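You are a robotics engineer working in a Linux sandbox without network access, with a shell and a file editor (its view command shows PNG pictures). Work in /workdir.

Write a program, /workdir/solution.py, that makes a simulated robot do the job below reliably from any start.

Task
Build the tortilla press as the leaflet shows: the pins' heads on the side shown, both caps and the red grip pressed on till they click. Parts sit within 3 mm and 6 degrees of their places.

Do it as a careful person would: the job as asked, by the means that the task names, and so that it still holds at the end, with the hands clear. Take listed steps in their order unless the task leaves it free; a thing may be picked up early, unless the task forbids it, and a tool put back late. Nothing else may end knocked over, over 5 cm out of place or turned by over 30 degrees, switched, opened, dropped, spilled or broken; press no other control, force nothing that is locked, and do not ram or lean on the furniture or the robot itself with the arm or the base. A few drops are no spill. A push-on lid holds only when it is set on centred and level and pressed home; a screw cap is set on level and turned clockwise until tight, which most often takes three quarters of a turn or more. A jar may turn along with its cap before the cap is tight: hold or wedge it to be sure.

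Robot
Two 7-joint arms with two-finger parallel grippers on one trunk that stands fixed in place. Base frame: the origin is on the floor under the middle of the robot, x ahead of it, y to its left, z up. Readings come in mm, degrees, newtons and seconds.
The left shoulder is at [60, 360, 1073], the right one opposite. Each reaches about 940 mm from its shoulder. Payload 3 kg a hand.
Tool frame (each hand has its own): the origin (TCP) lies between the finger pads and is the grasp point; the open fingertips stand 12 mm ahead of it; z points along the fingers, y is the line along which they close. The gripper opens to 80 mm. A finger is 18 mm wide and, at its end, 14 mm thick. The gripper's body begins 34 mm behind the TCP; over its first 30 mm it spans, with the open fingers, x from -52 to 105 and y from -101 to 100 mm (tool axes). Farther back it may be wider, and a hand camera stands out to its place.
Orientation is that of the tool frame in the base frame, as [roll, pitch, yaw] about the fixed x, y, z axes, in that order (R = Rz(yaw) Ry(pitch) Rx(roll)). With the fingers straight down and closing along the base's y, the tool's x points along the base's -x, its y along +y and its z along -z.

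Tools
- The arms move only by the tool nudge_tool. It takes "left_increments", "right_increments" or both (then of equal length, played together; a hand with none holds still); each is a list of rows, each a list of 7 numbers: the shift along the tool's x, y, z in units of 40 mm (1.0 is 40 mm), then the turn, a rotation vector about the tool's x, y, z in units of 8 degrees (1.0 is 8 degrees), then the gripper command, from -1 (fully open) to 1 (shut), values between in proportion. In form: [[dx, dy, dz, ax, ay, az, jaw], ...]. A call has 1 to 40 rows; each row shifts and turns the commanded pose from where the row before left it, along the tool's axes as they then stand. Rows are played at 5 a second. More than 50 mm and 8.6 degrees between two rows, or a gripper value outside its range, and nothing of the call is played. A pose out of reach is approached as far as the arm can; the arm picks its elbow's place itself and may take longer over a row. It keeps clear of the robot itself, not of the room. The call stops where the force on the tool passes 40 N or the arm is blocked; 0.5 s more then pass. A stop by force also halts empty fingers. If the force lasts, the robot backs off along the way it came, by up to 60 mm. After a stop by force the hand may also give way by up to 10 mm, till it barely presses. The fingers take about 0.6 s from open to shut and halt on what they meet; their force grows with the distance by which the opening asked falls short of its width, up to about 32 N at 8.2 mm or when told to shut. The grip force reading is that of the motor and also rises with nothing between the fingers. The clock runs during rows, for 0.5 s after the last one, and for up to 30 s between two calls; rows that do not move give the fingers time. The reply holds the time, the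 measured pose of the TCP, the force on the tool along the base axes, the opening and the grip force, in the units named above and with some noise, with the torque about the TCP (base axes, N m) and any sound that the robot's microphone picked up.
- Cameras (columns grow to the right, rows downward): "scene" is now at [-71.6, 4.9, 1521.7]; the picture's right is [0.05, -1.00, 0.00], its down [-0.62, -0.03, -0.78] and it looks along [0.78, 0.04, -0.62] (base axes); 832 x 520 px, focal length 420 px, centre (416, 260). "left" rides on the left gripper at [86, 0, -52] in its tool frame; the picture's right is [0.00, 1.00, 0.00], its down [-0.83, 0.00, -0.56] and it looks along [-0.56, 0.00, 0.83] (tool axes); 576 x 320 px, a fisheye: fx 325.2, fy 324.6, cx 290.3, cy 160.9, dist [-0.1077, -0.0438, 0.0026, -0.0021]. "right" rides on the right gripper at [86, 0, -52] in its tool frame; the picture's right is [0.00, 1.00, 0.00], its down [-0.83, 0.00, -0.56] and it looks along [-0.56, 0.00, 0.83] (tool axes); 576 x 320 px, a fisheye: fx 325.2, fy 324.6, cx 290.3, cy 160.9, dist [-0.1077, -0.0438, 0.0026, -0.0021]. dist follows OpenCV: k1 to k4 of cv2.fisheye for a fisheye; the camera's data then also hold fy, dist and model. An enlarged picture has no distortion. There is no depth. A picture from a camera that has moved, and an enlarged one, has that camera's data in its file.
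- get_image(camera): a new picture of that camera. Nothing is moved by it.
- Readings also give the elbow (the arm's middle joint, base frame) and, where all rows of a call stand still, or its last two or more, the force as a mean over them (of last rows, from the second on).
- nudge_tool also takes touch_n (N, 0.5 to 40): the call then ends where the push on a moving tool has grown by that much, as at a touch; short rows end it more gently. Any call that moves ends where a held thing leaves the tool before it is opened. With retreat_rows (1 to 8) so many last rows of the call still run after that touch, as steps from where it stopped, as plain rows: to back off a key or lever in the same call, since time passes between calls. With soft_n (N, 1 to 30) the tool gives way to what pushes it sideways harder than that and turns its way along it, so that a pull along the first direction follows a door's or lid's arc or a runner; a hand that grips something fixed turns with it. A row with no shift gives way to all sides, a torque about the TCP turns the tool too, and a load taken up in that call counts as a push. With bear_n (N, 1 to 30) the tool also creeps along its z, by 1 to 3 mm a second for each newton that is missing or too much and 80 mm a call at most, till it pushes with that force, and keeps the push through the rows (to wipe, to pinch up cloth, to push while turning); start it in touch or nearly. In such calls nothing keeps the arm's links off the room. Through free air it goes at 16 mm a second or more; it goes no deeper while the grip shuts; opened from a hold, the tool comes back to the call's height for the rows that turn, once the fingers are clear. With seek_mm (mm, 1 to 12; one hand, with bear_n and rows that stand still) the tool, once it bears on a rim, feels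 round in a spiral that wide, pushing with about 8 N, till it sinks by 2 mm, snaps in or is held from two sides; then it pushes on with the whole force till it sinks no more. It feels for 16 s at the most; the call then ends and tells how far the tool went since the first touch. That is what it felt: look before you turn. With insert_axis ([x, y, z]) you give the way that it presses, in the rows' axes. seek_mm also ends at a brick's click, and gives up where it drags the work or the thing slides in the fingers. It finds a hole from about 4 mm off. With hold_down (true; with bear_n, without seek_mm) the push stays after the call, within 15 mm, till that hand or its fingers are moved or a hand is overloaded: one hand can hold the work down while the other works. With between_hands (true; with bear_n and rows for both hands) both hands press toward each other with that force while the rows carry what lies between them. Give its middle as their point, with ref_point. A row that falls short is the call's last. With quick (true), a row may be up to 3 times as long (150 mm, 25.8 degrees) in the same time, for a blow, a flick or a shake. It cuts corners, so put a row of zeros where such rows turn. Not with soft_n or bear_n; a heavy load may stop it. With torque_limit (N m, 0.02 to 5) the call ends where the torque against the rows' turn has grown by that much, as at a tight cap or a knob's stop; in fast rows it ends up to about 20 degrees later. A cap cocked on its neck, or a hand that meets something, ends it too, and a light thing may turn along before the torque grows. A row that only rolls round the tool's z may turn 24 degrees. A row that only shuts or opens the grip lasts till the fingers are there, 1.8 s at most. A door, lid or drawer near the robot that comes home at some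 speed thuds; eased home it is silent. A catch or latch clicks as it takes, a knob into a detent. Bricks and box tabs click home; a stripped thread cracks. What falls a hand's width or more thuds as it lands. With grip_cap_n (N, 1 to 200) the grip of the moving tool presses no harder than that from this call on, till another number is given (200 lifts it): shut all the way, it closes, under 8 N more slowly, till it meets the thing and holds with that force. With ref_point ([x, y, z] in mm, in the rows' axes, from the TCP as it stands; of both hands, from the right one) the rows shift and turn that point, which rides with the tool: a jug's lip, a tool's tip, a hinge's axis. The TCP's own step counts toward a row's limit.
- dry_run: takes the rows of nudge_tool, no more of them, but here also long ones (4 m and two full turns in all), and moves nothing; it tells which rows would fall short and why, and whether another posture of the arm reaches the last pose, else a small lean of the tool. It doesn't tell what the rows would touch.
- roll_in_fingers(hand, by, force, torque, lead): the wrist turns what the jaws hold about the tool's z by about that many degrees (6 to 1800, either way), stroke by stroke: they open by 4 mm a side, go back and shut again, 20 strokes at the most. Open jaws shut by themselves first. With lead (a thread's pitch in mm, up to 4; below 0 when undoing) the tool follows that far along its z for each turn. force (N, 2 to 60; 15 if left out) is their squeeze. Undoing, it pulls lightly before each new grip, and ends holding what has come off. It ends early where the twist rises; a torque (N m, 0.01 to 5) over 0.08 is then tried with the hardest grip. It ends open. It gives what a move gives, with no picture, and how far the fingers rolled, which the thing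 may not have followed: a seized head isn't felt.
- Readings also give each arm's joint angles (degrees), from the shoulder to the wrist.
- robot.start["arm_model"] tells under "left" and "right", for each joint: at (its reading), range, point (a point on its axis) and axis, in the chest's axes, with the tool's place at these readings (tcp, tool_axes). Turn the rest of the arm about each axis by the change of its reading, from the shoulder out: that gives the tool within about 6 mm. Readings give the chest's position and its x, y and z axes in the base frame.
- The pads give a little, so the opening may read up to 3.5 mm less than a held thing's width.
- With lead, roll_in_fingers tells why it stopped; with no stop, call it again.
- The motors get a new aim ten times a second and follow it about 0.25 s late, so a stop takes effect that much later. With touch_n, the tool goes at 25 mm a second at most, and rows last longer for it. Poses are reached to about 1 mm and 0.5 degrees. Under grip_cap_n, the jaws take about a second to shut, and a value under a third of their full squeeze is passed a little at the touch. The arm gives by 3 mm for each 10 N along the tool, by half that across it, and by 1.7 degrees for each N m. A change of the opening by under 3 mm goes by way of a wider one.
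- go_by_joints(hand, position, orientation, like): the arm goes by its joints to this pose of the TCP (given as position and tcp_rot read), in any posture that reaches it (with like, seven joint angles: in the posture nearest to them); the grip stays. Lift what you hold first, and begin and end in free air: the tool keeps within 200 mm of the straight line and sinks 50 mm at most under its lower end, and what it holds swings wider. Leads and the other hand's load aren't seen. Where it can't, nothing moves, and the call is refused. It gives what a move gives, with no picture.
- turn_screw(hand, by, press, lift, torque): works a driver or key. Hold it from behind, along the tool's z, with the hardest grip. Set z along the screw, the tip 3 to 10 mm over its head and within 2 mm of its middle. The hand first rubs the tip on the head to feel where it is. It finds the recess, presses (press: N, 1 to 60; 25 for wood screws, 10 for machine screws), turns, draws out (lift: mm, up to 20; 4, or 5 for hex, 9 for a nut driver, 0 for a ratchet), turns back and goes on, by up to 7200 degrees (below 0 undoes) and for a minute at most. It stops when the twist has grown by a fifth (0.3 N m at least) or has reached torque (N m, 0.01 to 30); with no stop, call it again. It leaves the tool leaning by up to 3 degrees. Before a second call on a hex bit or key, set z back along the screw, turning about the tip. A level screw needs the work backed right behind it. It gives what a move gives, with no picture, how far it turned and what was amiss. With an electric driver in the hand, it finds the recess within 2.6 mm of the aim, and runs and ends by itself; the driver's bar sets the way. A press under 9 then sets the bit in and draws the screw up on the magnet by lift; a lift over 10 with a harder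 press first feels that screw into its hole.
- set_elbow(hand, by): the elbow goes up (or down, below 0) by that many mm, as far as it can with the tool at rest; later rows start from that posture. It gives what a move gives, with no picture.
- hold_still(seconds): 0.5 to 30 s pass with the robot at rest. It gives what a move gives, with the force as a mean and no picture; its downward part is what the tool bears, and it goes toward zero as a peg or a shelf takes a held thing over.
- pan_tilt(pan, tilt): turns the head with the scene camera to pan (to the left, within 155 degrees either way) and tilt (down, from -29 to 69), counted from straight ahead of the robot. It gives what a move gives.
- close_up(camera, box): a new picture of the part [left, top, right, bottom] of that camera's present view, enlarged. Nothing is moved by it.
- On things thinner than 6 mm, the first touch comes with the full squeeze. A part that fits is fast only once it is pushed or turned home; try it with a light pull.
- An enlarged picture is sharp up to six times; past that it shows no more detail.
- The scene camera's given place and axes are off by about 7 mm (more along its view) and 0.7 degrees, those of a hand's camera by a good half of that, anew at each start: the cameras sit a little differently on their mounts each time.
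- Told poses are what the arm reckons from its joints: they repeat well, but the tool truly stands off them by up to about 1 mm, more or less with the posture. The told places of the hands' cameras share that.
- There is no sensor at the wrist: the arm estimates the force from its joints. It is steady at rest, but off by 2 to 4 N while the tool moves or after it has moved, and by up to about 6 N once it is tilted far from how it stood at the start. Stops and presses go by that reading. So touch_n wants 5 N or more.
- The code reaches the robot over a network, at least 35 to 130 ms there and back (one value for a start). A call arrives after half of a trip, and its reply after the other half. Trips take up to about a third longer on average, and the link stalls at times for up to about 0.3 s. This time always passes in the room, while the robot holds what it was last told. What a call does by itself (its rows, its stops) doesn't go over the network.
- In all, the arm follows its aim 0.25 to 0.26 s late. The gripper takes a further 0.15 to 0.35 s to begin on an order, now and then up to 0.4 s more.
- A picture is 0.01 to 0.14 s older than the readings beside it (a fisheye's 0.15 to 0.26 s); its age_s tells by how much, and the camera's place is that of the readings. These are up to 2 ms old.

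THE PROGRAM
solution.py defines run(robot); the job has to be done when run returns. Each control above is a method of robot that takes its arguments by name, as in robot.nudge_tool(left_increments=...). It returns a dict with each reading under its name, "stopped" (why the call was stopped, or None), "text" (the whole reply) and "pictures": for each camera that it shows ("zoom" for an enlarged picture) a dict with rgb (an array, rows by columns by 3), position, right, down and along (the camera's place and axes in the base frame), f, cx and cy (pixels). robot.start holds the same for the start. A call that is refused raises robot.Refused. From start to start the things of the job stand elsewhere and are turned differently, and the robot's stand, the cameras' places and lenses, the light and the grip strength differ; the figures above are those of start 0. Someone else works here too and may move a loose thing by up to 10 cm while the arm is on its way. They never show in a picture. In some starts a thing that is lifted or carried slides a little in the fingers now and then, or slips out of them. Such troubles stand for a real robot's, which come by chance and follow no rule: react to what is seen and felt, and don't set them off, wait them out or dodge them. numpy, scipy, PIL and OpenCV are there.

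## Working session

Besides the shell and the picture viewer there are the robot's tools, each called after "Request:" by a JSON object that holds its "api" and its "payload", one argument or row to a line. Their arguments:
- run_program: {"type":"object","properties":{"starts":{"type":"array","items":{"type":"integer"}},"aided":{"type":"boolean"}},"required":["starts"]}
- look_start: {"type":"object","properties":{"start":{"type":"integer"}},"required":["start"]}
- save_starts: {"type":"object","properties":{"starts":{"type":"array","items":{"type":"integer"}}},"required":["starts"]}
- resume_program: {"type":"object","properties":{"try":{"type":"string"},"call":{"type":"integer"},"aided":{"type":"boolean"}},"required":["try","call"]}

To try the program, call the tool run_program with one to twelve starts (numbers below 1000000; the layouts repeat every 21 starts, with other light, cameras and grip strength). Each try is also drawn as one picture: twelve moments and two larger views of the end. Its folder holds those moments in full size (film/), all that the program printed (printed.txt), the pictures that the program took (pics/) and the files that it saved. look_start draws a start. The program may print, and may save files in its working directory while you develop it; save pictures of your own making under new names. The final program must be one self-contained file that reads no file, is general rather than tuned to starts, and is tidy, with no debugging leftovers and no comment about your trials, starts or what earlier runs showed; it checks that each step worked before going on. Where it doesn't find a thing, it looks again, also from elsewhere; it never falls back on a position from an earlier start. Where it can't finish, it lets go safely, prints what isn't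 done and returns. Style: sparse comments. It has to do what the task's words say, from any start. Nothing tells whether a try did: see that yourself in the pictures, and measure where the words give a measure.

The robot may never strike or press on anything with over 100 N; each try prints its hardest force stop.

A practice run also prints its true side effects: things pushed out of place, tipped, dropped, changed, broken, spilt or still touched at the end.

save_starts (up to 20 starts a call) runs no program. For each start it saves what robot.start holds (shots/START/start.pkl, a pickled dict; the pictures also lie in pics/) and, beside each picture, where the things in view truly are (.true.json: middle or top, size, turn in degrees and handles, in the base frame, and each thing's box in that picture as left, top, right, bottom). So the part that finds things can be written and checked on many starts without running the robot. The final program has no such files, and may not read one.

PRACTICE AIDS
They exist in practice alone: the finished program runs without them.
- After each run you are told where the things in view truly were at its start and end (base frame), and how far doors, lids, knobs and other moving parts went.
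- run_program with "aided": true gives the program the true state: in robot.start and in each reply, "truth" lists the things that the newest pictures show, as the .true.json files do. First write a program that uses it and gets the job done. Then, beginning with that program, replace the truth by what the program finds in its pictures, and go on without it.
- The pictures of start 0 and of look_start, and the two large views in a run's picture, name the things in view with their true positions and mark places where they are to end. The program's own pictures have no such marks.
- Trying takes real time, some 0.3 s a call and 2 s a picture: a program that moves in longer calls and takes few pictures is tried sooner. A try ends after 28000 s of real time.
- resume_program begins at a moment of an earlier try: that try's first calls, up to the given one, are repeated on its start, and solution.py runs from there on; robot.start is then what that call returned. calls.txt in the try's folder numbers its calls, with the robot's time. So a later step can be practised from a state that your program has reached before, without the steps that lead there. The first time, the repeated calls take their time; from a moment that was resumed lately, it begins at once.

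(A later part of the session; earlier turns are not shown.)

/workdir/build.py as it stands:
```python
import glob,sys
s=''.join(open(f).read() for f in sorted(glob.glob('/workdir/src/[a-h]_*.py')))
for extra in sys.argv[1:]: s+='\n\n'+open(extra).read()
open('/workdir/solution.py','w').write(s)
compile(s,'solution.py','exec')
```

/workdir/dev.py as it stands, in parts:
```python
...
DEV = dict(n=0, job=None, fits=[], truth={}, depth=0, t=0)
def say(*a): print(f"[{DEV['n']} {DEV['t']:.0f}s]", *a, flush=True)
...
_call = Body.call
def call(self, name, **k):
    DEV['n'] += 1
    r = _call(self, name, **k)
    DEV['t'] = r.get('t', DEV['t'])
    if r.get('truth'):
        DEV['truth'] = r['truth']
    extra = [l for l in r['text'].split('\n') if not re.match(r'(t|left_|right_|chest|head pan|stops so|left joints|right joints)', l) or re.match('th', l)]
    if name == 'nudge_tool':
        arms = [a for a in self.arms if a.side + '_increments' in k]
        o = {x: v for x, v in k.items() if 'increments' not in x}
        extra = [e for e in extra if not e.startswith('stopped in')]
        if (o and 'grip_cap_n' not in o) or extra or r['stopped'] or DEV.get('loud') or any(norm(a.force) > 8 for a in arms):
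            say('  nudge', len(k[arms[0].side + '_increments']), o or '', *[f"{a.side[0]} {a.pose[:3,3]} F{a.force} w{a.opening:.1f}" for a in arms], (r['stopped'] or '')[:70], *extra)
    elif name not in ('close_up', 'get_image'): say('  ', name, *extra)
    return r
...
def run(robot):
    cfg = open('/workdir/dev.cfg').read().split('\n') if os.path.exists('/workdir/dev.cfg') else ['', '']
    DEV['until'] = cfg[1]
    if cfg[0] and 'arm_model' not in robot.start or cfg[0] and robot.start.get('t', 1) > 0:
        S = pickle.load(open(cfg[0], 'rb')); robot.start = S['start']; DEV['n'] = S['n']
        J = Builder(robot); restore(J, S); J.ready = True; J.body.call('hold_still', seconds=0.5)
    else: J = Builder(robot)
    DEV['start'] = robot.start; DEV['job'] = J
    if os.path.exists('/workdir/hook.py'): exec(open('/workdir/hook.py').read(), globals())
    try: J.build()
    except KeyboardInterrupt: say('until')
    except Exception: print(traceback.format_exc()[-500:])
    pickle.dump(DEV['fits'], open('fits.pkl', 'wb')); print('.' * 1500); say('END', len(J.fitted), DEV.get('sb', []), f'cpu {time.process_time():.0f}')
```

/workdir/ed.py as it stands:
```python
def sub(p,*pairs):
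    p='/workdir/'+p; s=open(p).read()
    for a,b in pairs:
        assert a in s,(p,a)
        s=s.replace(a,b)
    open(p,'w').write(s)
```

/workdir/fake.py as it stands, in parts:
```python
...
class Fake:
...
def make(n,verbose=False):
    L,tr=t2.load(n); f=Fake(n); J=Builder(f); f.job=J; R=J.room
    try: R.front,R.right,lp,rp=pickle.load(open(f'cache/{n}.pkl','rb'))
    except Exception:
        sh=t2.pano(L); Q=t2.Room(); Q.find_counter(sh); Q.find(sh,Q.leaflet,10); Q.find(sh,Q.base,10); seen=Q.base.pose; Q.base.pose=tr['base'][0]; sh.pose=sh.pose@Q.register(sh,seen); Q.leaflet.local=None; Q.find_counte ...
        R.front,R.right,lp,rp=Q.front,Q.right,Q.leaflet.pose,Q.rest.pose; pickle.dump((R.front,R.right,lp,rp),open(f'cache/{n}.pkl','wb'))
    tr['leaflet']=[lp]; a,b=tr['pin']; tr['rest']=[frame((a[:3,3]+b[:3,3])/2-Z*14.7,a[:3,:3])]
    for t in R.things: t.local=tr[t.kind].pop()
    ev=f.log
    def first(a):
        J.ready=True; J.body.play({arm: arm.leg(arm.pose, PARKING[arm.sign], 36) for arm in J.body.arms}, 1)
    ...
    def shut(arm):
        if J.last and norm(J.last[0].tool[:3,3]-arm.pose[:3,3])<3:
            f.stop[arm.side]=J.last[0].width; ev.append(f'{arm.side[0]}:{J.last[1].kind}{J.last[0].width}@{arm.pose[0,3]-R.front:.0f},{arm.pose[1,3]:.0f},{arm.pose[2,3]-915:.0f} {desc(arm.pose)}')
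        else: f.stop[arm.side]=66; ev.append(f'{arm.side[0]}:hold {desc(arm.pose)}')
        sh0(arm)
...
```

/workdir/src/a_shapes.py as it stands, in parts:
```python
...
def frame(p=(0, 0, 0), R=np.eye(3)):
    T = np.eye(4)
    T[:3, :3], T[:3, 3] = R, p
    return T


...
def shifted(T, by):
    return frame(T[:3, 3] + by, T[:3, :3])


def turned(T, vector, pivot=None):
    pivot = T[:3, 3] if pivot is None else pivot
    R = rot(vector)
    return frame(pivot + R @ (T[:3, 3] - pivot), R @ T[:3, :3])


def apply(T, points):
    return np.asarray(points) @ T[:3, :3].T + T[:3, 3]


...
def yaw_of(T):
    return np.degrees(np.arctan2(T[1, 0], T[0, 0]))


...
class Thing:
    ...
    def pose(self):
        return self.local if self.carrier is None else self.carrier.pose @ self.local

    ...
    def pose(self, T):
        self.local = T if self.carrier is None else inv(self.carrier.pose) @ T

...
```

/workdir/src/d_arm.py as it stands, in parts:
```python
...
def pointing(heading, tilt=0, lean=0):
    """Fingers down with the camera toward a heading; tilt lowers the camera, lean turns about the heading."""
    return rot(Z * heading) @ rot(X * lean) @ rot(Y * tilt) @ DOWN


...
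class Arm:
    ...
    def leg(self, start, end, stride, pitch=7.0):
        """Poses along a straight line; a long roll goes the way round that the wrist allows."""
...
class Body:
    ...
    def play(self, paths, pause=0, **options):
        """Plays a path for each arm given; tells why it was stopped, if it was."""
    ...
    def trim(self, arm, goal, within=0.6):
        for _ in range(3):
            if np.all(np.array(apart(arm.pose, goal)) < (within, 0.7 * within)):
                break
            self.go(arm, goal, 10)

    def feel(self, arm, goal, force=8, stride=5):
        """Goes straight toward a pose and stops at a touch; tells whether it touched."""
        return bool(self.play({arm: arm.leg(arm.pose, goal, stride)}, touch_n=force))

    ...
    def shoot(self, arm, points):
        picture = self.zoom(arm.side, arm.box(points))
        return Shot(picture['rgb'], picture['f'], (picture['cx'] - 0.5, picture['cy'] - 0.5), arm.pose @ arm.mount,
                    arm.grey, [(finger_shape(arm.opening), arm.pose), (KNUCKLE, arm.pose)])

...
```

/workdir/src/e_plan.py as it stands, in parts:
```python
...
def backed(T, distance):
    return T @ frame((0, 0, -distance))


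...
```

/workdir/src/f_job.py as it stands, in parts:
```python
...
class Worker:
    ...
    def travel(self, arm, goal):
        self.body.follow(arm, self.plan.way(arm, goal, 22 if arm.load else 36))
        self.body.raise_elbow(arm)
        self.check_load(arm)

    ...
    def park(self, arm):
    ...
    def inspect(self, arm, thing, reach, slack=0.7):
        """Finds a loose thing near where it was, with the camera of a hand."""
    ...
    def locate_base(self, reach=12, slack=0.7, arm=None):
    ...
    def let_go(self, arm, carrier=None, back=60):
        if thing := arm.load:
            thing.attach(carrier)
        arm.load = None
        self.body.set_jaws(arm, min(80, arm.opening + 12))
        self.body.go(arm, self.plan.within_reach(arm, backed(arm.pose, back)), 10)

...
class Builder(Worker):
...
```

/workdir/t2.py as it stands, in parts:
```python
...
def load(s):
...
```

View /workdir/pics/a.png

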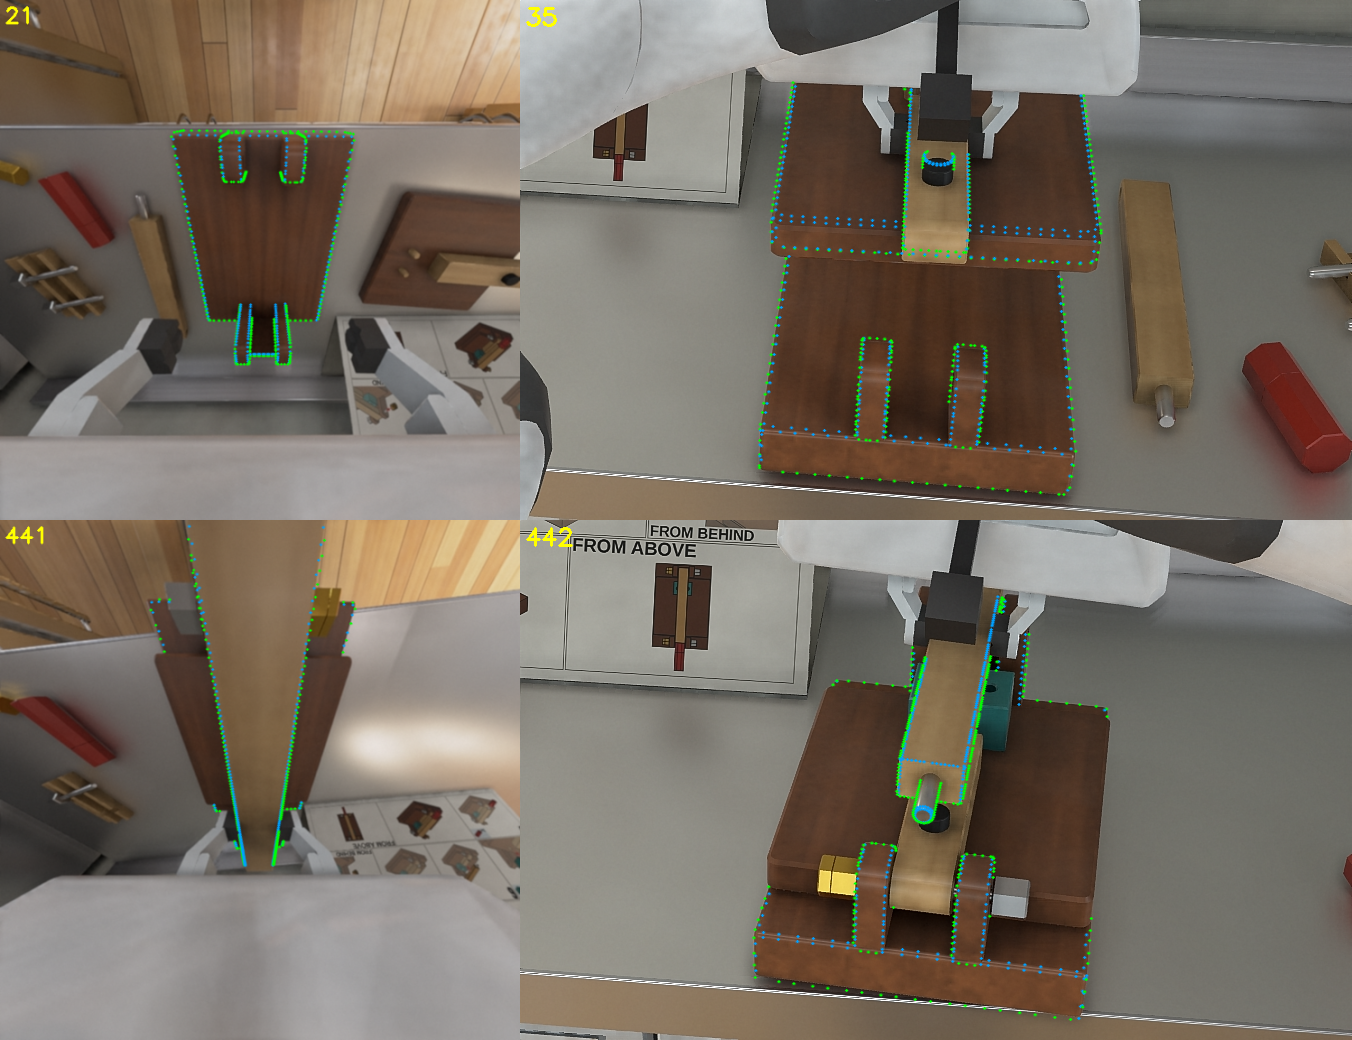

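```bash
cd /workdir && python3 - <<'E'
from ed import sub
sub('dev.py',("    r = _call(self, name, **k)\n","""    before = [(a.joints, a.pose) for a in self.arms]
    r = _call(self, name, **k)
    DEV['reply'] = r
    if name == 'nudge_tool': DEV.setdefault('moves', []).append((DEV['n'], before, k, [(a.joints, a.pose) for a in self.arms], r['stopped']))
"""),("pickle.dump(DEV['fits'], open('fits.pkl', 'wb'));","pickle.dump(DEV['fits'], open('fits.pkl', 'wb')); pickle.dump((robot.start['arm_model'], DEV.get('moves')), open('moves.pkl', 'wb'));"),
("print('.' * 1500)","print((' ' * 99 + '\\n') * 15)"))
import pickle
for n in range(20): print(n, pickle.load(open(f'cache/{n}.pkl','rb'))[:2], end='; ')
E
cat > hook.py <<'E'
def build(self):
    body, base, arm = self.body, self.base, self.right
    def truth():
        t = next(t for t in DEV['truth'] if t['name'] == 'press base'); return t['centre'], t['yaw']
    def take(point):
        hold = frame(point, pointing(0 if abs(yaw_of(base.pose)) > 90 else 180))
        arm.asked = 80
        self.travel(arm, backed(base.pose @ hold, 75)); self.inspect(arm, base, 10)
        body.trim(arm, backed(base.pose @ hold, 50), 1); body.feel(arm, base.pose @ hold, 8); body.shut(arm)
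        return hold
    def move(name, fn, n):
        T0 = arm.pose; say(name)
        for i in range(1, n + 1):
            st = body.play({arm: arm.leg(arm.pose, fn(T0, i), 5, 2)})
            r = DEV['reply']; say('  ', arm.pose[:3, 3], f'{yaw_of(arm.pose):.1f}', 'F', arm.force, 'M', np.array(r['right_moment']) * 10, arm.opening, r['right_grip_force'], st and st[:70])
        body.shoot(arm, apply(base.pose, base.shape.corners)); say('  truth', truth())
    self.park(self.left)
    hold = take((105.2, 0, 82))
    say(DEV['reply']['right_grip_force'])
    c = base.pose[:3, 3]
    move('spin about centre', lambda T, i: turned(T, -Z * 6 * i, c), 3)
    move('spin back', lambda T, i: turned(T, Z * 6 * i, c), 3)
    far = apply(base.pose, X * -135)
    move('pivot far', lambda T, i: turned(T, -Z * 4 * i, far), 3)
    move('pivot back', lambda T, i: turned(T, Z * 4 * i, far), 3)
    move('lift', lambda T, i: shifted(T, Z * 2 * i), 3)
    move('spin lifted', lambda T, i: turned(T, -Z * 6 * i, c), 3)
    move('spin back', lambda T, i: turned(T, Z * 6 * i, c), 3)
    move('lower', lambda T, i: shifted(T, -Z * 6), 1)
    move('pull over', lambda T, i: shifted(T, -X * 50 * i), 2)
    move('push back', lambda T, i: shifted(T, X * 8 * i), 6)
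    self.let_go(arm)
    say(body.robot.dry_run(right_increments=[[0, 0, -1, 0, 0, 0, -1]])['text'])
    say(list(body.robot.dry_run(right_increments=[[0, 0, -1, 0, 0, 0, -1]])))
    self.locate_base(25, arm=arm)
Builder.build = build
E
printf '/workdir/runs/016_start0/ck_low_pin_33.pkl\n\n' > dev.cfg; python3 build.py dev.py
```

```text
0 (np.float64(502.0), np.float64(-502.0)); 1 (np.float64(498.0), np.float64(-556.0)); 2 (np.float64(502.0), np.float64(-406.0)); 3 (np.float64(504.0), np.float64(-408.0)); 4 (np.float64(548.0), np.float64(-410.0)); 5 (np.float64(500.0), np.float64(-410.0)); 6 (np.float64(496.0), np.float64(-560.0)); 7 (np.float64(502.0), np.float64(-452.0)); 8 (np.float64(550.0), np.float64(-456.0)); 9 (np.float64(508.0), np.float64(-456.0)); 10 (np.float64(504.0), np.float64(-458.0)); 11 (np.float64(506.0), np.float64(-404.0)); 12 (np.float64(500.0), np.float64(-356.0)); 13 (np.float64(602.0), np.float64(-506.0)); 14 (np.float64(508.0), np.float64(-456.0)); 15 (np.float64(502.0), np.float64(-456.0)); 16 (np.float64(508.0), np.float64(-510.0)); 17 (np.float64(496.0), np.float64(-350.0)); 18 (np.float64(502.0), np.float64(-506.0)); 19 (np.float64(502.0), np.float64(-452.0)); 
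```

Request:
{"api": "resume_program", "payload": {
  "try": "016_start0",
  "call": 33,
  "aided": true
}}

```text
start 0: the program ran to its end; ended at 149 s after 54 calls; force stops 0; side effects: none; picture: runs/017_start0/film.png
truly, at the start (base frame, mm): press base middle [703.0, -32.0, 970.0], turned 178.0 degrees; top plate middle [627.0, 227.0, 940.0], turned -2.0 degrees; pressure block middle [666.0, 412.0, 930.0], turned 157.0 degrees; press lever middle [718.0, -171.0, 926.0], turned -174.0 degrees; pivot pin middle [788.0, -319.0, 930.0], turned 62.0 degrees; pivot pin middle [838.0, -345.0, 930.0], turned 62.0 degrees; lever grip middle [742.0, -232.0, 929.0], turned -178.0 degrees; pin cap middle [580.0, -319.0, 924.0], turned -16.0 degrees; pin cap middle [551.0, -361.0, 924.0], turned 18.0 degrees; tortilla press leaflet middle [882.0, 303.0, 1048.0], turned -90.0 degrees
truly, at the end (base frame, mm): press base middle [654.0, -33.0, 970.0], turned 179.0 degrees; top plate middle [672.0, -34.0, 973.0], turned 179.0 degrees; pressure block middle [666.0, 412.0, 930.0], turned 157.0 degrees; press lever middle [718.0, -171.0, 926.0], turned -89.0 degrees; pivot pin middle [788.0, -319.0, 930.0], turned 62.0 degrees; pivot pin middle [838.0, -345.0, 930.0], turned 62.0 degrees; lever grip middle [742.0, -232.0, 929.0], turned -178.0 degrees; pin cap middle [580.0, -319.0, 924.0], turned -16.0 degrees; pin cap middle [551.0, -361.0, 924.0], turned 18.0 degrees; wrap drawer middle [685.0, -174.0, 756.0], slid to 0.0 (shut 0.0, open 357.0); pin rest middle [807.0, -344.0, 923.0], turned -118.0 degrees; tortilla press leaflet middle [882.0, 303.0, 1048.0], turned -90.0 degrees
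truly, parts that move: wrap drawer slides from 0 (shut) to 357 (open) mm: 0 at the start, 0 to 0 on the way, 0 at the end; baking tool drawer slides from 0 (shut) to 357 (open) mm: 0 at the start, 0 to 0 on the way, 0 at the end
553.1 -31.6 998.9] 179.2 F [-10.7  -0.5  -3.8] M [-5.3 -2.5 -2.5] 66.0 32.6 None
[81 140s]   truth ([654.0, -33.0, 970.0], 179.0)
[81 140s] let_go right
[83 145s] every row is in reach
[83 145s] ['stopped', 'text', 'every row is in reach', 'truth', 'pictures']
[83 145s] locate_base 25
[84 149s] inspect right base 25 0.7
[85 149s]   match base 0.29 [-23.4 -28.1   0. ] [ -0.1  -0.2 -12.5]
[85 149s] SETBACK the base is not where it was
J.build()
         ~~~~~~~^^
  File "<string>", line 35, in build
  File "solution.py", line 1761, in g
    r = f(self, *a, **k)
  File "solution.py", line 1283, in locate_base
    return self.inspect(arm, self.base, reach, slack)
           ~~~~~~~~~~~~^^^^^^^^^^^^^^^^^^^^^^^^^^^^^^
  File "solution.py", line 1761, in g
    r = f(self, *a, **k)
  File "solution.py", line 1271, in inspect
    raise Setback(f'the {thing.kind} is not where it was')
<run_path>.Setback: the base is not where it was

                                                                                                   
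                                                                                                   
                                                                                                   
                                                                                                   
                                                                                                   
                                                                                                   
                                                                                                   
                                                                                                   
                                                                                                   
                                                                                                   
                                                                                                   
                                                                                                   
                                                                                                   
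                                                                                                   
                                                                                                   

[85 149s] END 1 [(85, 'the base is not where it was')] cpu 1
```

```bash
cd /workdir && grep -v "nudge\|^ *$" runs/017*/printed.txt | sed 's/  */ /g' | cut -c1-170
```

```text
[34 72s] hold_still
[36 82s] inspect right base 10
[37 82s] match base 0.81 [-0.3 -1.3 -0.3] [ 0. 0.3 -0.7]
[37 82s] -> [702.9 -33.2 914.9] 177.7 err [ 0.2 -1.2 -0.1] yaw -0 tilt 0
[41 91s] 32.2
[41 91s] spin about centre
[42 93s] [598.5 -19.1 997.6] 173.3 F [-0.4 -1.9 -1.9] M [ 0.6 -0.4 6.2] 66.5 32.5 None
[43 94s] [602. -6.3 997.2] 166.0 F [-1.7 0.2 -1.6] M [-4.9 -1.3 10. ] 67.2 31.5 None
[44 96s] [605.2 2.5 997.2] 159.9 F [ 1.9 2.1 -2.7] M [-8.4 4.9 9.7] 68.0 32.0 None
[45 96s] truth ([706.0, -23.0, 970.0], 166.0)
[45 96s] spin back
[46 98s] [601.2 -6.3 997.5] 164.4 F [ 2. 6.1 -1.7] M [-0.2 0.1 2.5] 67.2 31.9 None
[47 100s] [598.7 -17.7 997.6] 171.3 F [-1.6 3.5 -0.6] M [ 3.7 -1. -1. ] 66.0 31.8 None
[48 102s] [599.3 -30.9 997.4] 176.6 F [-4.7 4.1 -1.3] M [ 0.8 2.6 -3.5] 66.2 32.1 None
[49 102s] truth ([700.0, -39.0, 970.0], 175.0)
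[49 102s] pivot far
[50 104s] [601.8 -19.1 997.5] 172.9 F [-3.1 -7.6 1.5] M [-10. -1.3 -9.5] 66.0 32.2 None
[51 106s] [603.4 1. 997.1] 168.6 F [ 0.9 -7. -1.8] M [-3.7 0.1 -5.3] 66.0 31.7 None
[52 107s] [605.1 18.5 997.2] 164.8 F [-2. -7.5 -0.3] M [-7.4 0.7 -4.6] 66.0 31.5 None
[53 107s] truth ([702.0, -8.0, 970.0], 165.0)
[53 107s] pivot back
[54 109s] [599.8 8.8 996.9] 168.8 F [-3.7 3.6 -2. ] M [-6. -0.8 -6.6] 66.2 32.0 None
[55 111s] [597.8 -12.5 997.3] 174.1 F [-7.1 7.1 -0.7] M [-11.1 3.7 -3. ] 66.0 32.0 None
[56 113s] [598.3 -30.3 997.2] 177.8 F [-4.9 7.4 -0.5] M [-1.7 1.4 8.2] 66.0 32.3 None
[57 113s] truth ([698.0, -34.0, 970.0], 178.0)
[57 113s] lift
[58 114s] [598.1 -31.6 997.2] 178.1 F [-2.6 7.3 -4.7] M [-5.5 0. 8.4] 66.0 32.1 None
[59 115s] [599. -31. 998.7] 177.8 F [-2.2 5.4 -8.8] M [-5.2 1.1 6.1] 66.0 31.8 None
[60 115s] [ 600.2 -31.8 1002.2] 177.8 F [ 1. 5.5 -14.7] M [-5.5 3.5 6.9] 66.0 31.7 None
[61 115s] truth ([699.0, -35.0, 973.0], 178.0)
[61 115s] spin lifted
[62 117s] [ 601.1 -20.9 1003. ] 172.3 F [ 3.3 5.1 -11.6] M [-3.1 0.4 10.2] 66.2 31.9 None
[63 119s] [ 602.8 -11.3 1002. ] 165.2 F [ 3.1 3. -12.9] M [-3. 1.5 6.8] 66.5 32.0 None
[64 121s] [ 607.1 -0.2 1001.7] 160.4 F [ 4.5 1.8 -12.9] M [-2.2 0.8 9.6] 66.8 32.1 None
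[65 121s] truth ([703.0, -29.0, 972.0], 163.0)
[65 121s] spin back
[66 122s] [ 601.6 -10.5 1002.2] 164.4 F [ -1.9 3. -10.9] M [-4.5 4.7 -0.5] 66.5 32.0 None
[67 124s] [ 602.9 -23. 1002.4] 170.6 F [ -6.5 -0.9 -10.3] M [-6.8 2.1 -8.6] 66.0 31.9 None
[68 126s] [ 603.6 -32.8 1000.2] 177.9 F [ 1.7 -1.5 -12.8] M [ -4.8 3.2 -11.1] 66.8 31.4 None
[69 126s] truth ([701.0, -41.0, 970.0], 175.0)
[69 126s] lower
[70 127s] [603.3 -32.9 999.5] 178.0 F [-4.1 -3.7 -4.4] M [ -5.6 2.8 -10.1] 66.8 32.2 None
[71 127s] truth ([701.0, -41.0, 970.0], 175.0)
[71 127s] pull over
[72 130s] [556.4 -33.6 999.5] -179.4 F [ 8. -1.3 -2.2] M [0.7 0.1 4.5] 66.2 32.0 None
[73 134s] [504.5 -31.8 999.4] 178.8 F [12.1 0. -3.6] M [-0.5 0.7 6.8] 66.2 32.4 None
[74 134s] truth ([607.0, -33.0, 970.0], 179.0)
[74 134s] push back
[75 135s] [505. -30.5 999.6] 178.5 F [-7.4 0.8 0. ] M [-12.7 2.7 0.6] 66.0 31.9 None
[76 137s] [520.3 -31.8 999.3] 177.8 F [-9.2 2.9 -2.7] M [-9.5 0.2 -1.3] 66.0 32.1 None
[77 138s] [529.3 -32.6 999.3] 178.2 F [-8.8 0.1 -1.5] M [-6.2 2.1 -3.5] 66.0 31.8 None
[78 138s] [535.2 -32.1 999.3] 178.5 F [-12.6 -0.7 -0.6] M [-8.9 0.3 -4.4] 66.0 32.5 None
[79 140s] [545.4 -31.5 999.1] 178.9 F [-10.7 -1.1 -3.8] M [ 0.2 0.7 -2.1] 66.2 32.1 None
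[80 140s] [553.1 -31.6 998.9] 179.2 F [-10.7 -0.5 -3.8] M [-5.3 -2.5 -2.5] 66.0 32.6 None
[81 140s] truth ([654.0, -33.0, 970.0], 179.0)
[81 140s] let_go right
[83 145s] every row is in reach
[83 145s] ['stopped', 'text', 'every row is in reach', 'truth', 'pictures']
[83 145s] locate_base 25
[84 149s] inspect right base 25 0.7
[85 149s] match base 0.29 [-23.4 -28.1 0. ] [ -0.1 -0.2 -12.5]
[85 149s] SETBACK the base is not where it was
J.build()
 ~~~~~~~^^
 File "<string>", line 35, in build
 File "solution.py", line 1761, in g
 r = f(self, *a, **k)
 File "solution.py", line 1283, in locate_base
 return self.inspect(arm, self.base, reach, slack)
 ~~~~~~~~~~~~^^^^^^^^^^^^^^^^^^^^^^^^^^^^^^
 File "solution.py", line 1761, in g
 r = f(self, *a, **k)
 File "solution.py", line 1271, in inspect
 raise Setback(f'the {thing.kind} is not where it was')
<run_path>.Setback: the base is not where it was
[85 149s] END 1 [(85, 'the base is not where it was')] cpu 1
```

```bash
cd /workdir; ls; wc -l src/*.py; cat src/a_shapes.py
```

```text
build.py
cache
dbg.py
dev.cfg
dev.py
ed.py
fake.py
h1.py
hook.py
k1.py
lg.sh
lib0.py
m1.pkl
m1.py
m2.pkl
m2.py
m3.pkl
m3.py
meas.py
mont.py
pics
runs
shots
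solution.py
src
src_v1
start0
t1.py
t2.py
t3.py
t4.py
tile.py
vf.py
  294 src/a_shapes.py
  206 src/b_vision.py
  175 src/c_room.py
  239 src/d_arm.py
  271 src/e_plan.py
  514 src/f_job.py
 1699 total
"""Builds the tortilla press. Lengths are in mm, angles in degrees, poses are 4 x 4 matrices."""
import contextlib
import itertools

import cv2
import numpy as np
from numpy.linalg import inv, norm
from scipy.spatial.transform import Rotation

X, Y, Z = np.eye(3)


class Setback(Exception):
    """A step did not work out; it may be tried again."""


# ---------------------------------------------------------------- geometry

def rot(vector):
    return Rotation.from_rotvec(np.array(vector, float), degrees=True).as_matrix()


def turn_of(R):
    return Rotation.from_matrix(R[:3, :3]).as_rotvec(degrees=True)


def frame(p=(0, 0, 0), R=np.eye(3)):
    T = np.eye(4)
    T[:3, :3], T[:3, 3] = R, p
    return T


def level(x, y, z, yaw=0):
    return frame((x, y, z), rot(Z * yaw))


def shifted(T, by):
    return frame(T[:3, 3] + by, T[:3, :3])


def turned(T, vector, pivot=None):
    pivot = T[:3, 3] if pivot is None else pivot
    R = rot(vector)
    return frame(pivot + R @ (T[:3, 3] - pivot), R @ T[:3, :3])


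def apply(T, points):
    return np.asarray(points) @ T[:3, :3].T + T[:3, 3]


def unit(v):
    return v / np.maximum(norm(v, axis=-1, keepdims=True), 1e-9)


def yaw_of(T):
    return np.degrees(np.arctan2(T[1, 0], T[0, 0]))


def wrap(angle, period=360):
    return (angle + period / 2) % period - period / 2


def swing(a, b):
    """The shortest turn that takes direction a to direction b."""
    axis = np.cross(a, b)
    return unit(axis) * np.degrees(np.arctan2(norm(axis), a @ b))


def apart(A, B):
    return norm(A[:3, 3] - B[:3, 3]), norm(turn_of(inv(A) @ B))


def grid(*axes):
    return np.stack(np.meshgrid(*axes, indexing='ij'), -1).reshape(-1, len(axes))


def spread(reach, step):
    n = int(np.ceil(reach / step))
    return np.arange(-n, n + 1) * step


def thinned(array, most):
    return array[np.linspace(0, len(array) - 1, min(most, len(array))).astype(int)]


# ---------------------------------------------------------------- shapes of the parts

def arc(u, v, radius, start, end, n):
    a = np.radians(np.linspace(start, end, n))
    return np.c_[u + radius * np.cos(a), v + radius * np.sin(a)]


def polygon(n, flats, phase):
    return arc(0, 0, flats / 2 / np.cos(np.pi / n), phase, phase + 360, n + 1)[:-1]


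def disc(diameter, u=0, v=0):
    return arc(u, v, diameter / 2, 0, 360, 25)[:-1]


def rect(u0, u1, v0, v1):
    return np.array([[u0, v0], [u1, v0], [u1, v1], [u0, v1]], float)


def rounded(u0, u1, v0, v1, r):
    corners = rect(u0 + r, u1 - r, v0 + r, v1 - r)
    return np.vstack([arc(u, v, r, 180 + 90 * i, 270 + 90 * i, 4) for i, (u, v) in enumerate(corners)])


def lift(profile, axis, w):
    return np.insert(profile, axis, w, axis=1)


class Solid:
    """A convex profile drawn out along an axis, with bevelled ends."""

    def __init__(self, profile, axis, lo, hi, colour=None, bevels=(0, 0)):
        mid, half = (profile.max(0) + profile.min(0)) / 2, np.ptp(profile, axis=0) / 2
        layers = [(lo, bevels[0]), (lo + bevels[0], 0), (hi - bevels[1], 0), (hi, bevels[1])]
        rings = np.array([lift(mid + (profile - mid) * (1 - b / half), axis, w) for w, b in dict.fromkeys(layers)])
        ahead = np.roll(rings, -1, 1)
        sides = unit(np.cross(ahead[:-1] - rings[:-1], rings[1:] - rings[:-1]))
        sides *= np.sign(((rings[:-1] - rings.mean((0, 1))) * sides).sum(-1))[..., None]
        end = lift(0 * profile, axis, 1)[None]
        faces = np.concatenate([-end, sides, end])
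        around = np.stack([rings, ahead, faces[:-1], faces[1:]], 2)
        along = np.stack([rings[:-1], rings[1:], sides, np.roll(sides, 1, 1)], 2)
        self.edges = np.concatenate([around, along]).reshape(-1, 4, 3)
        self.normals = np.vstack([sides.reshape(-1, 3), -end[0, 0], end[0, 0]])
        self.offsets = np.r_[(sides * rings[:-1]).sum(-1).ravel(), -lo, hi]
        self.lo, self.hi = rings.min((0, 1)), rings.max((0, 1))
        self.colour = colour

    def distance(self, points):
        outside = norm(np.maximum(np.maximum(self.lo - points, points - self.hi), 0), axis=1)
        near = outside < 25
        outside[near] = np.maximum(np.where(outside[near] > 0, outside[near], -np.inf),
                                   (points[near] @ self.normals.T - self.offsets).max(1))
        return outside

    def blocks(self, points, rays):
        hit = norm(np.cross((self.lo + self.hi) / 2 - points, rays), axis=1) < norm(self.hi - self.lo) / 2
        rate = rays[hit] @ self.normals.T
        t = (self.offsets - 0.15 - points[hit] @ self.normals.T) / np.where(abs(rate) < 1e-9, 1e-9, rate)
        hit[hit] = np.maximum(np.where(rate < 0, t, 0).max(1), 0) < np.where(rate >= 0, t, 1e9).min(1)
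        return hit


def mark(a, b, normal):
    """Lines drawn on a face."""
    a, b, normal = np.broadcast_arrays(np.atleast_2d(a), b, normal)
    return np.stack([a, b, normal, normal], 1).astype(float)


def hole(diameter, u, v, axis, w, side):
    ring = lift(disc(diameter, u, v), axis, w)
    return mark(ring, np.roll(ring, -1, 0), np.eye(3)[axis] * side)


def groove(profile, x):
    ring = lift(profile, 0, x)
    ahead = np.roll(ring, -1, 0)
    return mark(ring, ahead, unit((ring + ahead) * [0, 1, 1]))


class Shape:
    """Solids and marks, with points on their edges and inside them for matching pictures."""

    def __init__(self, solids, marks=(), step=2.0, height=0.0, period=None, outline=True):
        self.solids, self.height, self.period = solids, height, period
        features = [s.edges for s in solids if outline] + list(marks)
        edges = np.concatenate(features)
        counts = np.maximum(1, np.round(norm(edges[:, 1] - edges[:, 0], axis=1) / step)).astype(int)
        a, b, self.face1, self.face2 = np.repeat(edges, counts, 0).transpose(1, 0, 2)
        self.points = a + (b - a) * np.concatenate([(np.arange(n) + 0.5) / n for n in counts])[:, None]
        self.tangents = unit(b - a)
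        self.feature = np.repeat(np.repeat(np.arange(len(features)), list(map(len, features))), counts)
        self.drawn = self.feature >= len(features) - len(marks)
        self.sharp = (self.face1 * self.face2).sum(1) < 0.87
        self.lo, self.hi = np.min([s.lo for s in solids], 0), np.max([s.hi for s in solids], 0)
        self.centre, self.radius = (self.lo + self.hi) / 2, norm(self.hi - self.lo) / 2
        self.corners = grid(*zip(self.lo, self.hi))
        self.skin = thinned(self.points[~self.drawn], 400)
        self.inner = {}
        for colour in sorted({s.colour for s in solids} - {None}):
            own = [s for s in solids if s.colour == colour]
            cloud = np.vstack([s.lo + (s.hi - s.lo) * grid(*[np.linspace(0.1, 0.9, 5)] * 3) for s in own])
            self.inner[colour] = thinned(cloud[np.min([s.distance(cloud) for s in own], 0) < -0.5], 97)

    def distance(self, points):
        return np.min([s.distance(points) for s in self.solids], 0)


def base_shape():
    solids = [Solid(rounded(-126, 126, -85, 85, 2.3), 2, 0, 32.6, 'brown', (1.9, 1.9)),
              Solid(rect(118, 122, 30, 93.9), 1, -17, 17, 'brown')]
    marks = []
    for (x, top, z), y in itertools.product([(-109.2, 78.7, 62.6), (105.2, 110, 94)], (-25.05, 25.05)):
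        profile = np.vstack([[[x - 17, 30], [x + 17, 30]], arc(x + 7, top - 10, 10, 0, 90, 7),
                             arc(x - 7, top - 10, 10, 90, 180, 7)])
        solids.append(Solid(profile, 1, y - 8.05, y + 8.05, 'brown', (1, 1)))
        for side in (-1, 1):
            marks.append(hole(11.2, x, z, 1, y + 8.05 * side, side))
    return Shape(solids, marks)


def plate_shape():
    arm = np.vstack([[[35.2, 20.2], [35.2, 41.5]], arc(-92.65, 30.85, 10.65, 90, 270, 13)])
    return Shape([Solid(rounded(-72.8, 103.6, -85, 85, 6), 2, 0, 20.2, 'brown', (2, 2)),
                  Solid(arm, 1, -16, 16, 'beech', (0.5, 0.5)),
                  Solid(disc(16, -53.3), 2, 40, 50, None, (0, 0.5))]
                 + [Solid(disc(8, 71.7, y), 2, 19, 32.1, 'beech', (0, 0.5)) for y in (-15, 15)],
                 [hole(11.1, -91.3, 30.3, 1, 16 * side, side) for side in (-1, 1)])


def block_shape():
    return Shape([Solid(rect(-20, 20, -28, 28), 2, -15, 15, 'teal', (1, 1))],
                 [hole(10.9, 0, y, 2, 15 * side, side) for y in (-15, 15) for side in (-1, 1)], 1.2, 15)


def lever_shape():
    bar = np.vstack([[[-99, 11], [-99, -11]], arc(116, 0, 11, -90, 90, 13)])
    return Shape([Solid(bar, 1, -16, 16, 'beech', (0.95, 0.95)), Solid(disc(9.8), 0, -127, -98, None, (0.9, 0))],
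                 [hole(11.1, 116, 0, 1, 16 * side, side) for side in (-1, 1)], 2, 11)


def socket_shape(profile, length, colour, bore, band):
    return Shape([Solid(profile, 0, -length / 2, length / 2, colour, (0.8, 0.8))],
                 [hole(bore + 1.6, 0, 0, 0, length / 2, 1), groove(profile, band)],
                 1, profile[:, 1].max(), 360 / len(profile))


def pin_solids(y=0, z=0):
    return [Solid(polygon(6, 19, 0) + [y, z], 0, -48.5, -30.4, 'steel', (1, 1)),
            Solid(disc(8, y, z), 0, -31.5, 47.8, 'steel', (0, 1.1))]


def rest_solids():
    return [Solid(rect(x0, x1, -60, 60), 2, z0, z1, 'beech')
            for x0, x1, z0, z1 in [(-49.5, 24, 0, 4.5), (-15.8, -7.8, 4, 16.7), (16.2, 24, 4, 16.7)]]


def leaflet_shape():
    def on_face(y, z):
        return [z * 148 / 265 - 0.1, y, z]
    face = unit(np.array([-265, 0, 148.0]))
    lines = [mark(on_face(-201, z), on_face(202, z), face) for z in (8, 85, 162, 238)]
    lines += [mark(on_face(y, 85), on_face(y, 238), face) for y in (-201, -100, 0.5, 101, 202)]
    return Shape([Solid(np.array([[0, 0], [193, 0], [148, 265.0]]), 1, -210, 210)], lines, 5)


def finger_shape(width):
    """Both fingers in the tool frame; the marks are the sharp edges of their pads."""
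    solids, marks = [], []
    for side in (-1, 1):
        def at(x, y, z):
            return [x, side * (width / 2 + y), z]
        tip, shank = rect(0, 14.6, -6.3, 10.5), np.array([[8.3, -6.3], [16, -6.3], [27, -21], [27, -34], [14, -34]])
        solids += [Solid((p + [width / 2, 0]) * [side, 1], 0, -x, x) for p, x in ((tip, 9), (shank, 10))]
        marks += [mark(a, b, X) for a, b in [
            (at(8.8, 9.3, -5.3), at(8.8, 9.3, 6)), (at(8.8, 2, 8.9), at(8.8, 12, 8.9)),
            (at(8.8, 2, -6.3), at(8.8, 8, -6.3)), (at(-8.7, 1, -6.3), at(-8.7, 7.3, -6.3)),
            (at(7.8, 8.3, -6.3), at(-7.7, 8.3, -6.3))]]
    return Shape(solids, marks, 0.5, outline=False)


SHAPES = {
    'base': base_shape(), 'plate': plate_shape(), 'block': block_shape(), 'lever': lever_shape(),
    'grip': socket_shape(polygon(8, 28, 22.5), 85, 'red', 10.9, 12.5),
    'cap': socket_shape(polygon(6, 19, 0), 20, 'brass', 8.8, -4),
    'pin': Shape(pin_solids(), (), 1, 9.5, 60), 'leaflet': leaflet_shape(), 'rest': Shape(rest_solids()),
    'full rest': Shape(rest_solids() + pin_solids(-28, 14.7) + pin_solids(28, 14.7)),
}


class Thing:
    """A part or a piece of the room. It lies loose, or goes along with its carrier: a hand or the base."""

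    def __init__(self, kind):
        self.kind, self.shape = kind, SHAPES[kind]
        self.carrier = self.local = None

    @property
    def pose(self):
        return self.local if self.carrier is None else self.carrier.pose @ self.local

    @pose.setter
    def pose(self, T):
        self.local = T if self.carrier is None else inv(self.carrier.pose) @ T

    def attach(self, carrier):
        T = self.pose
        self.carrier = carrier
        self.pose = T
```

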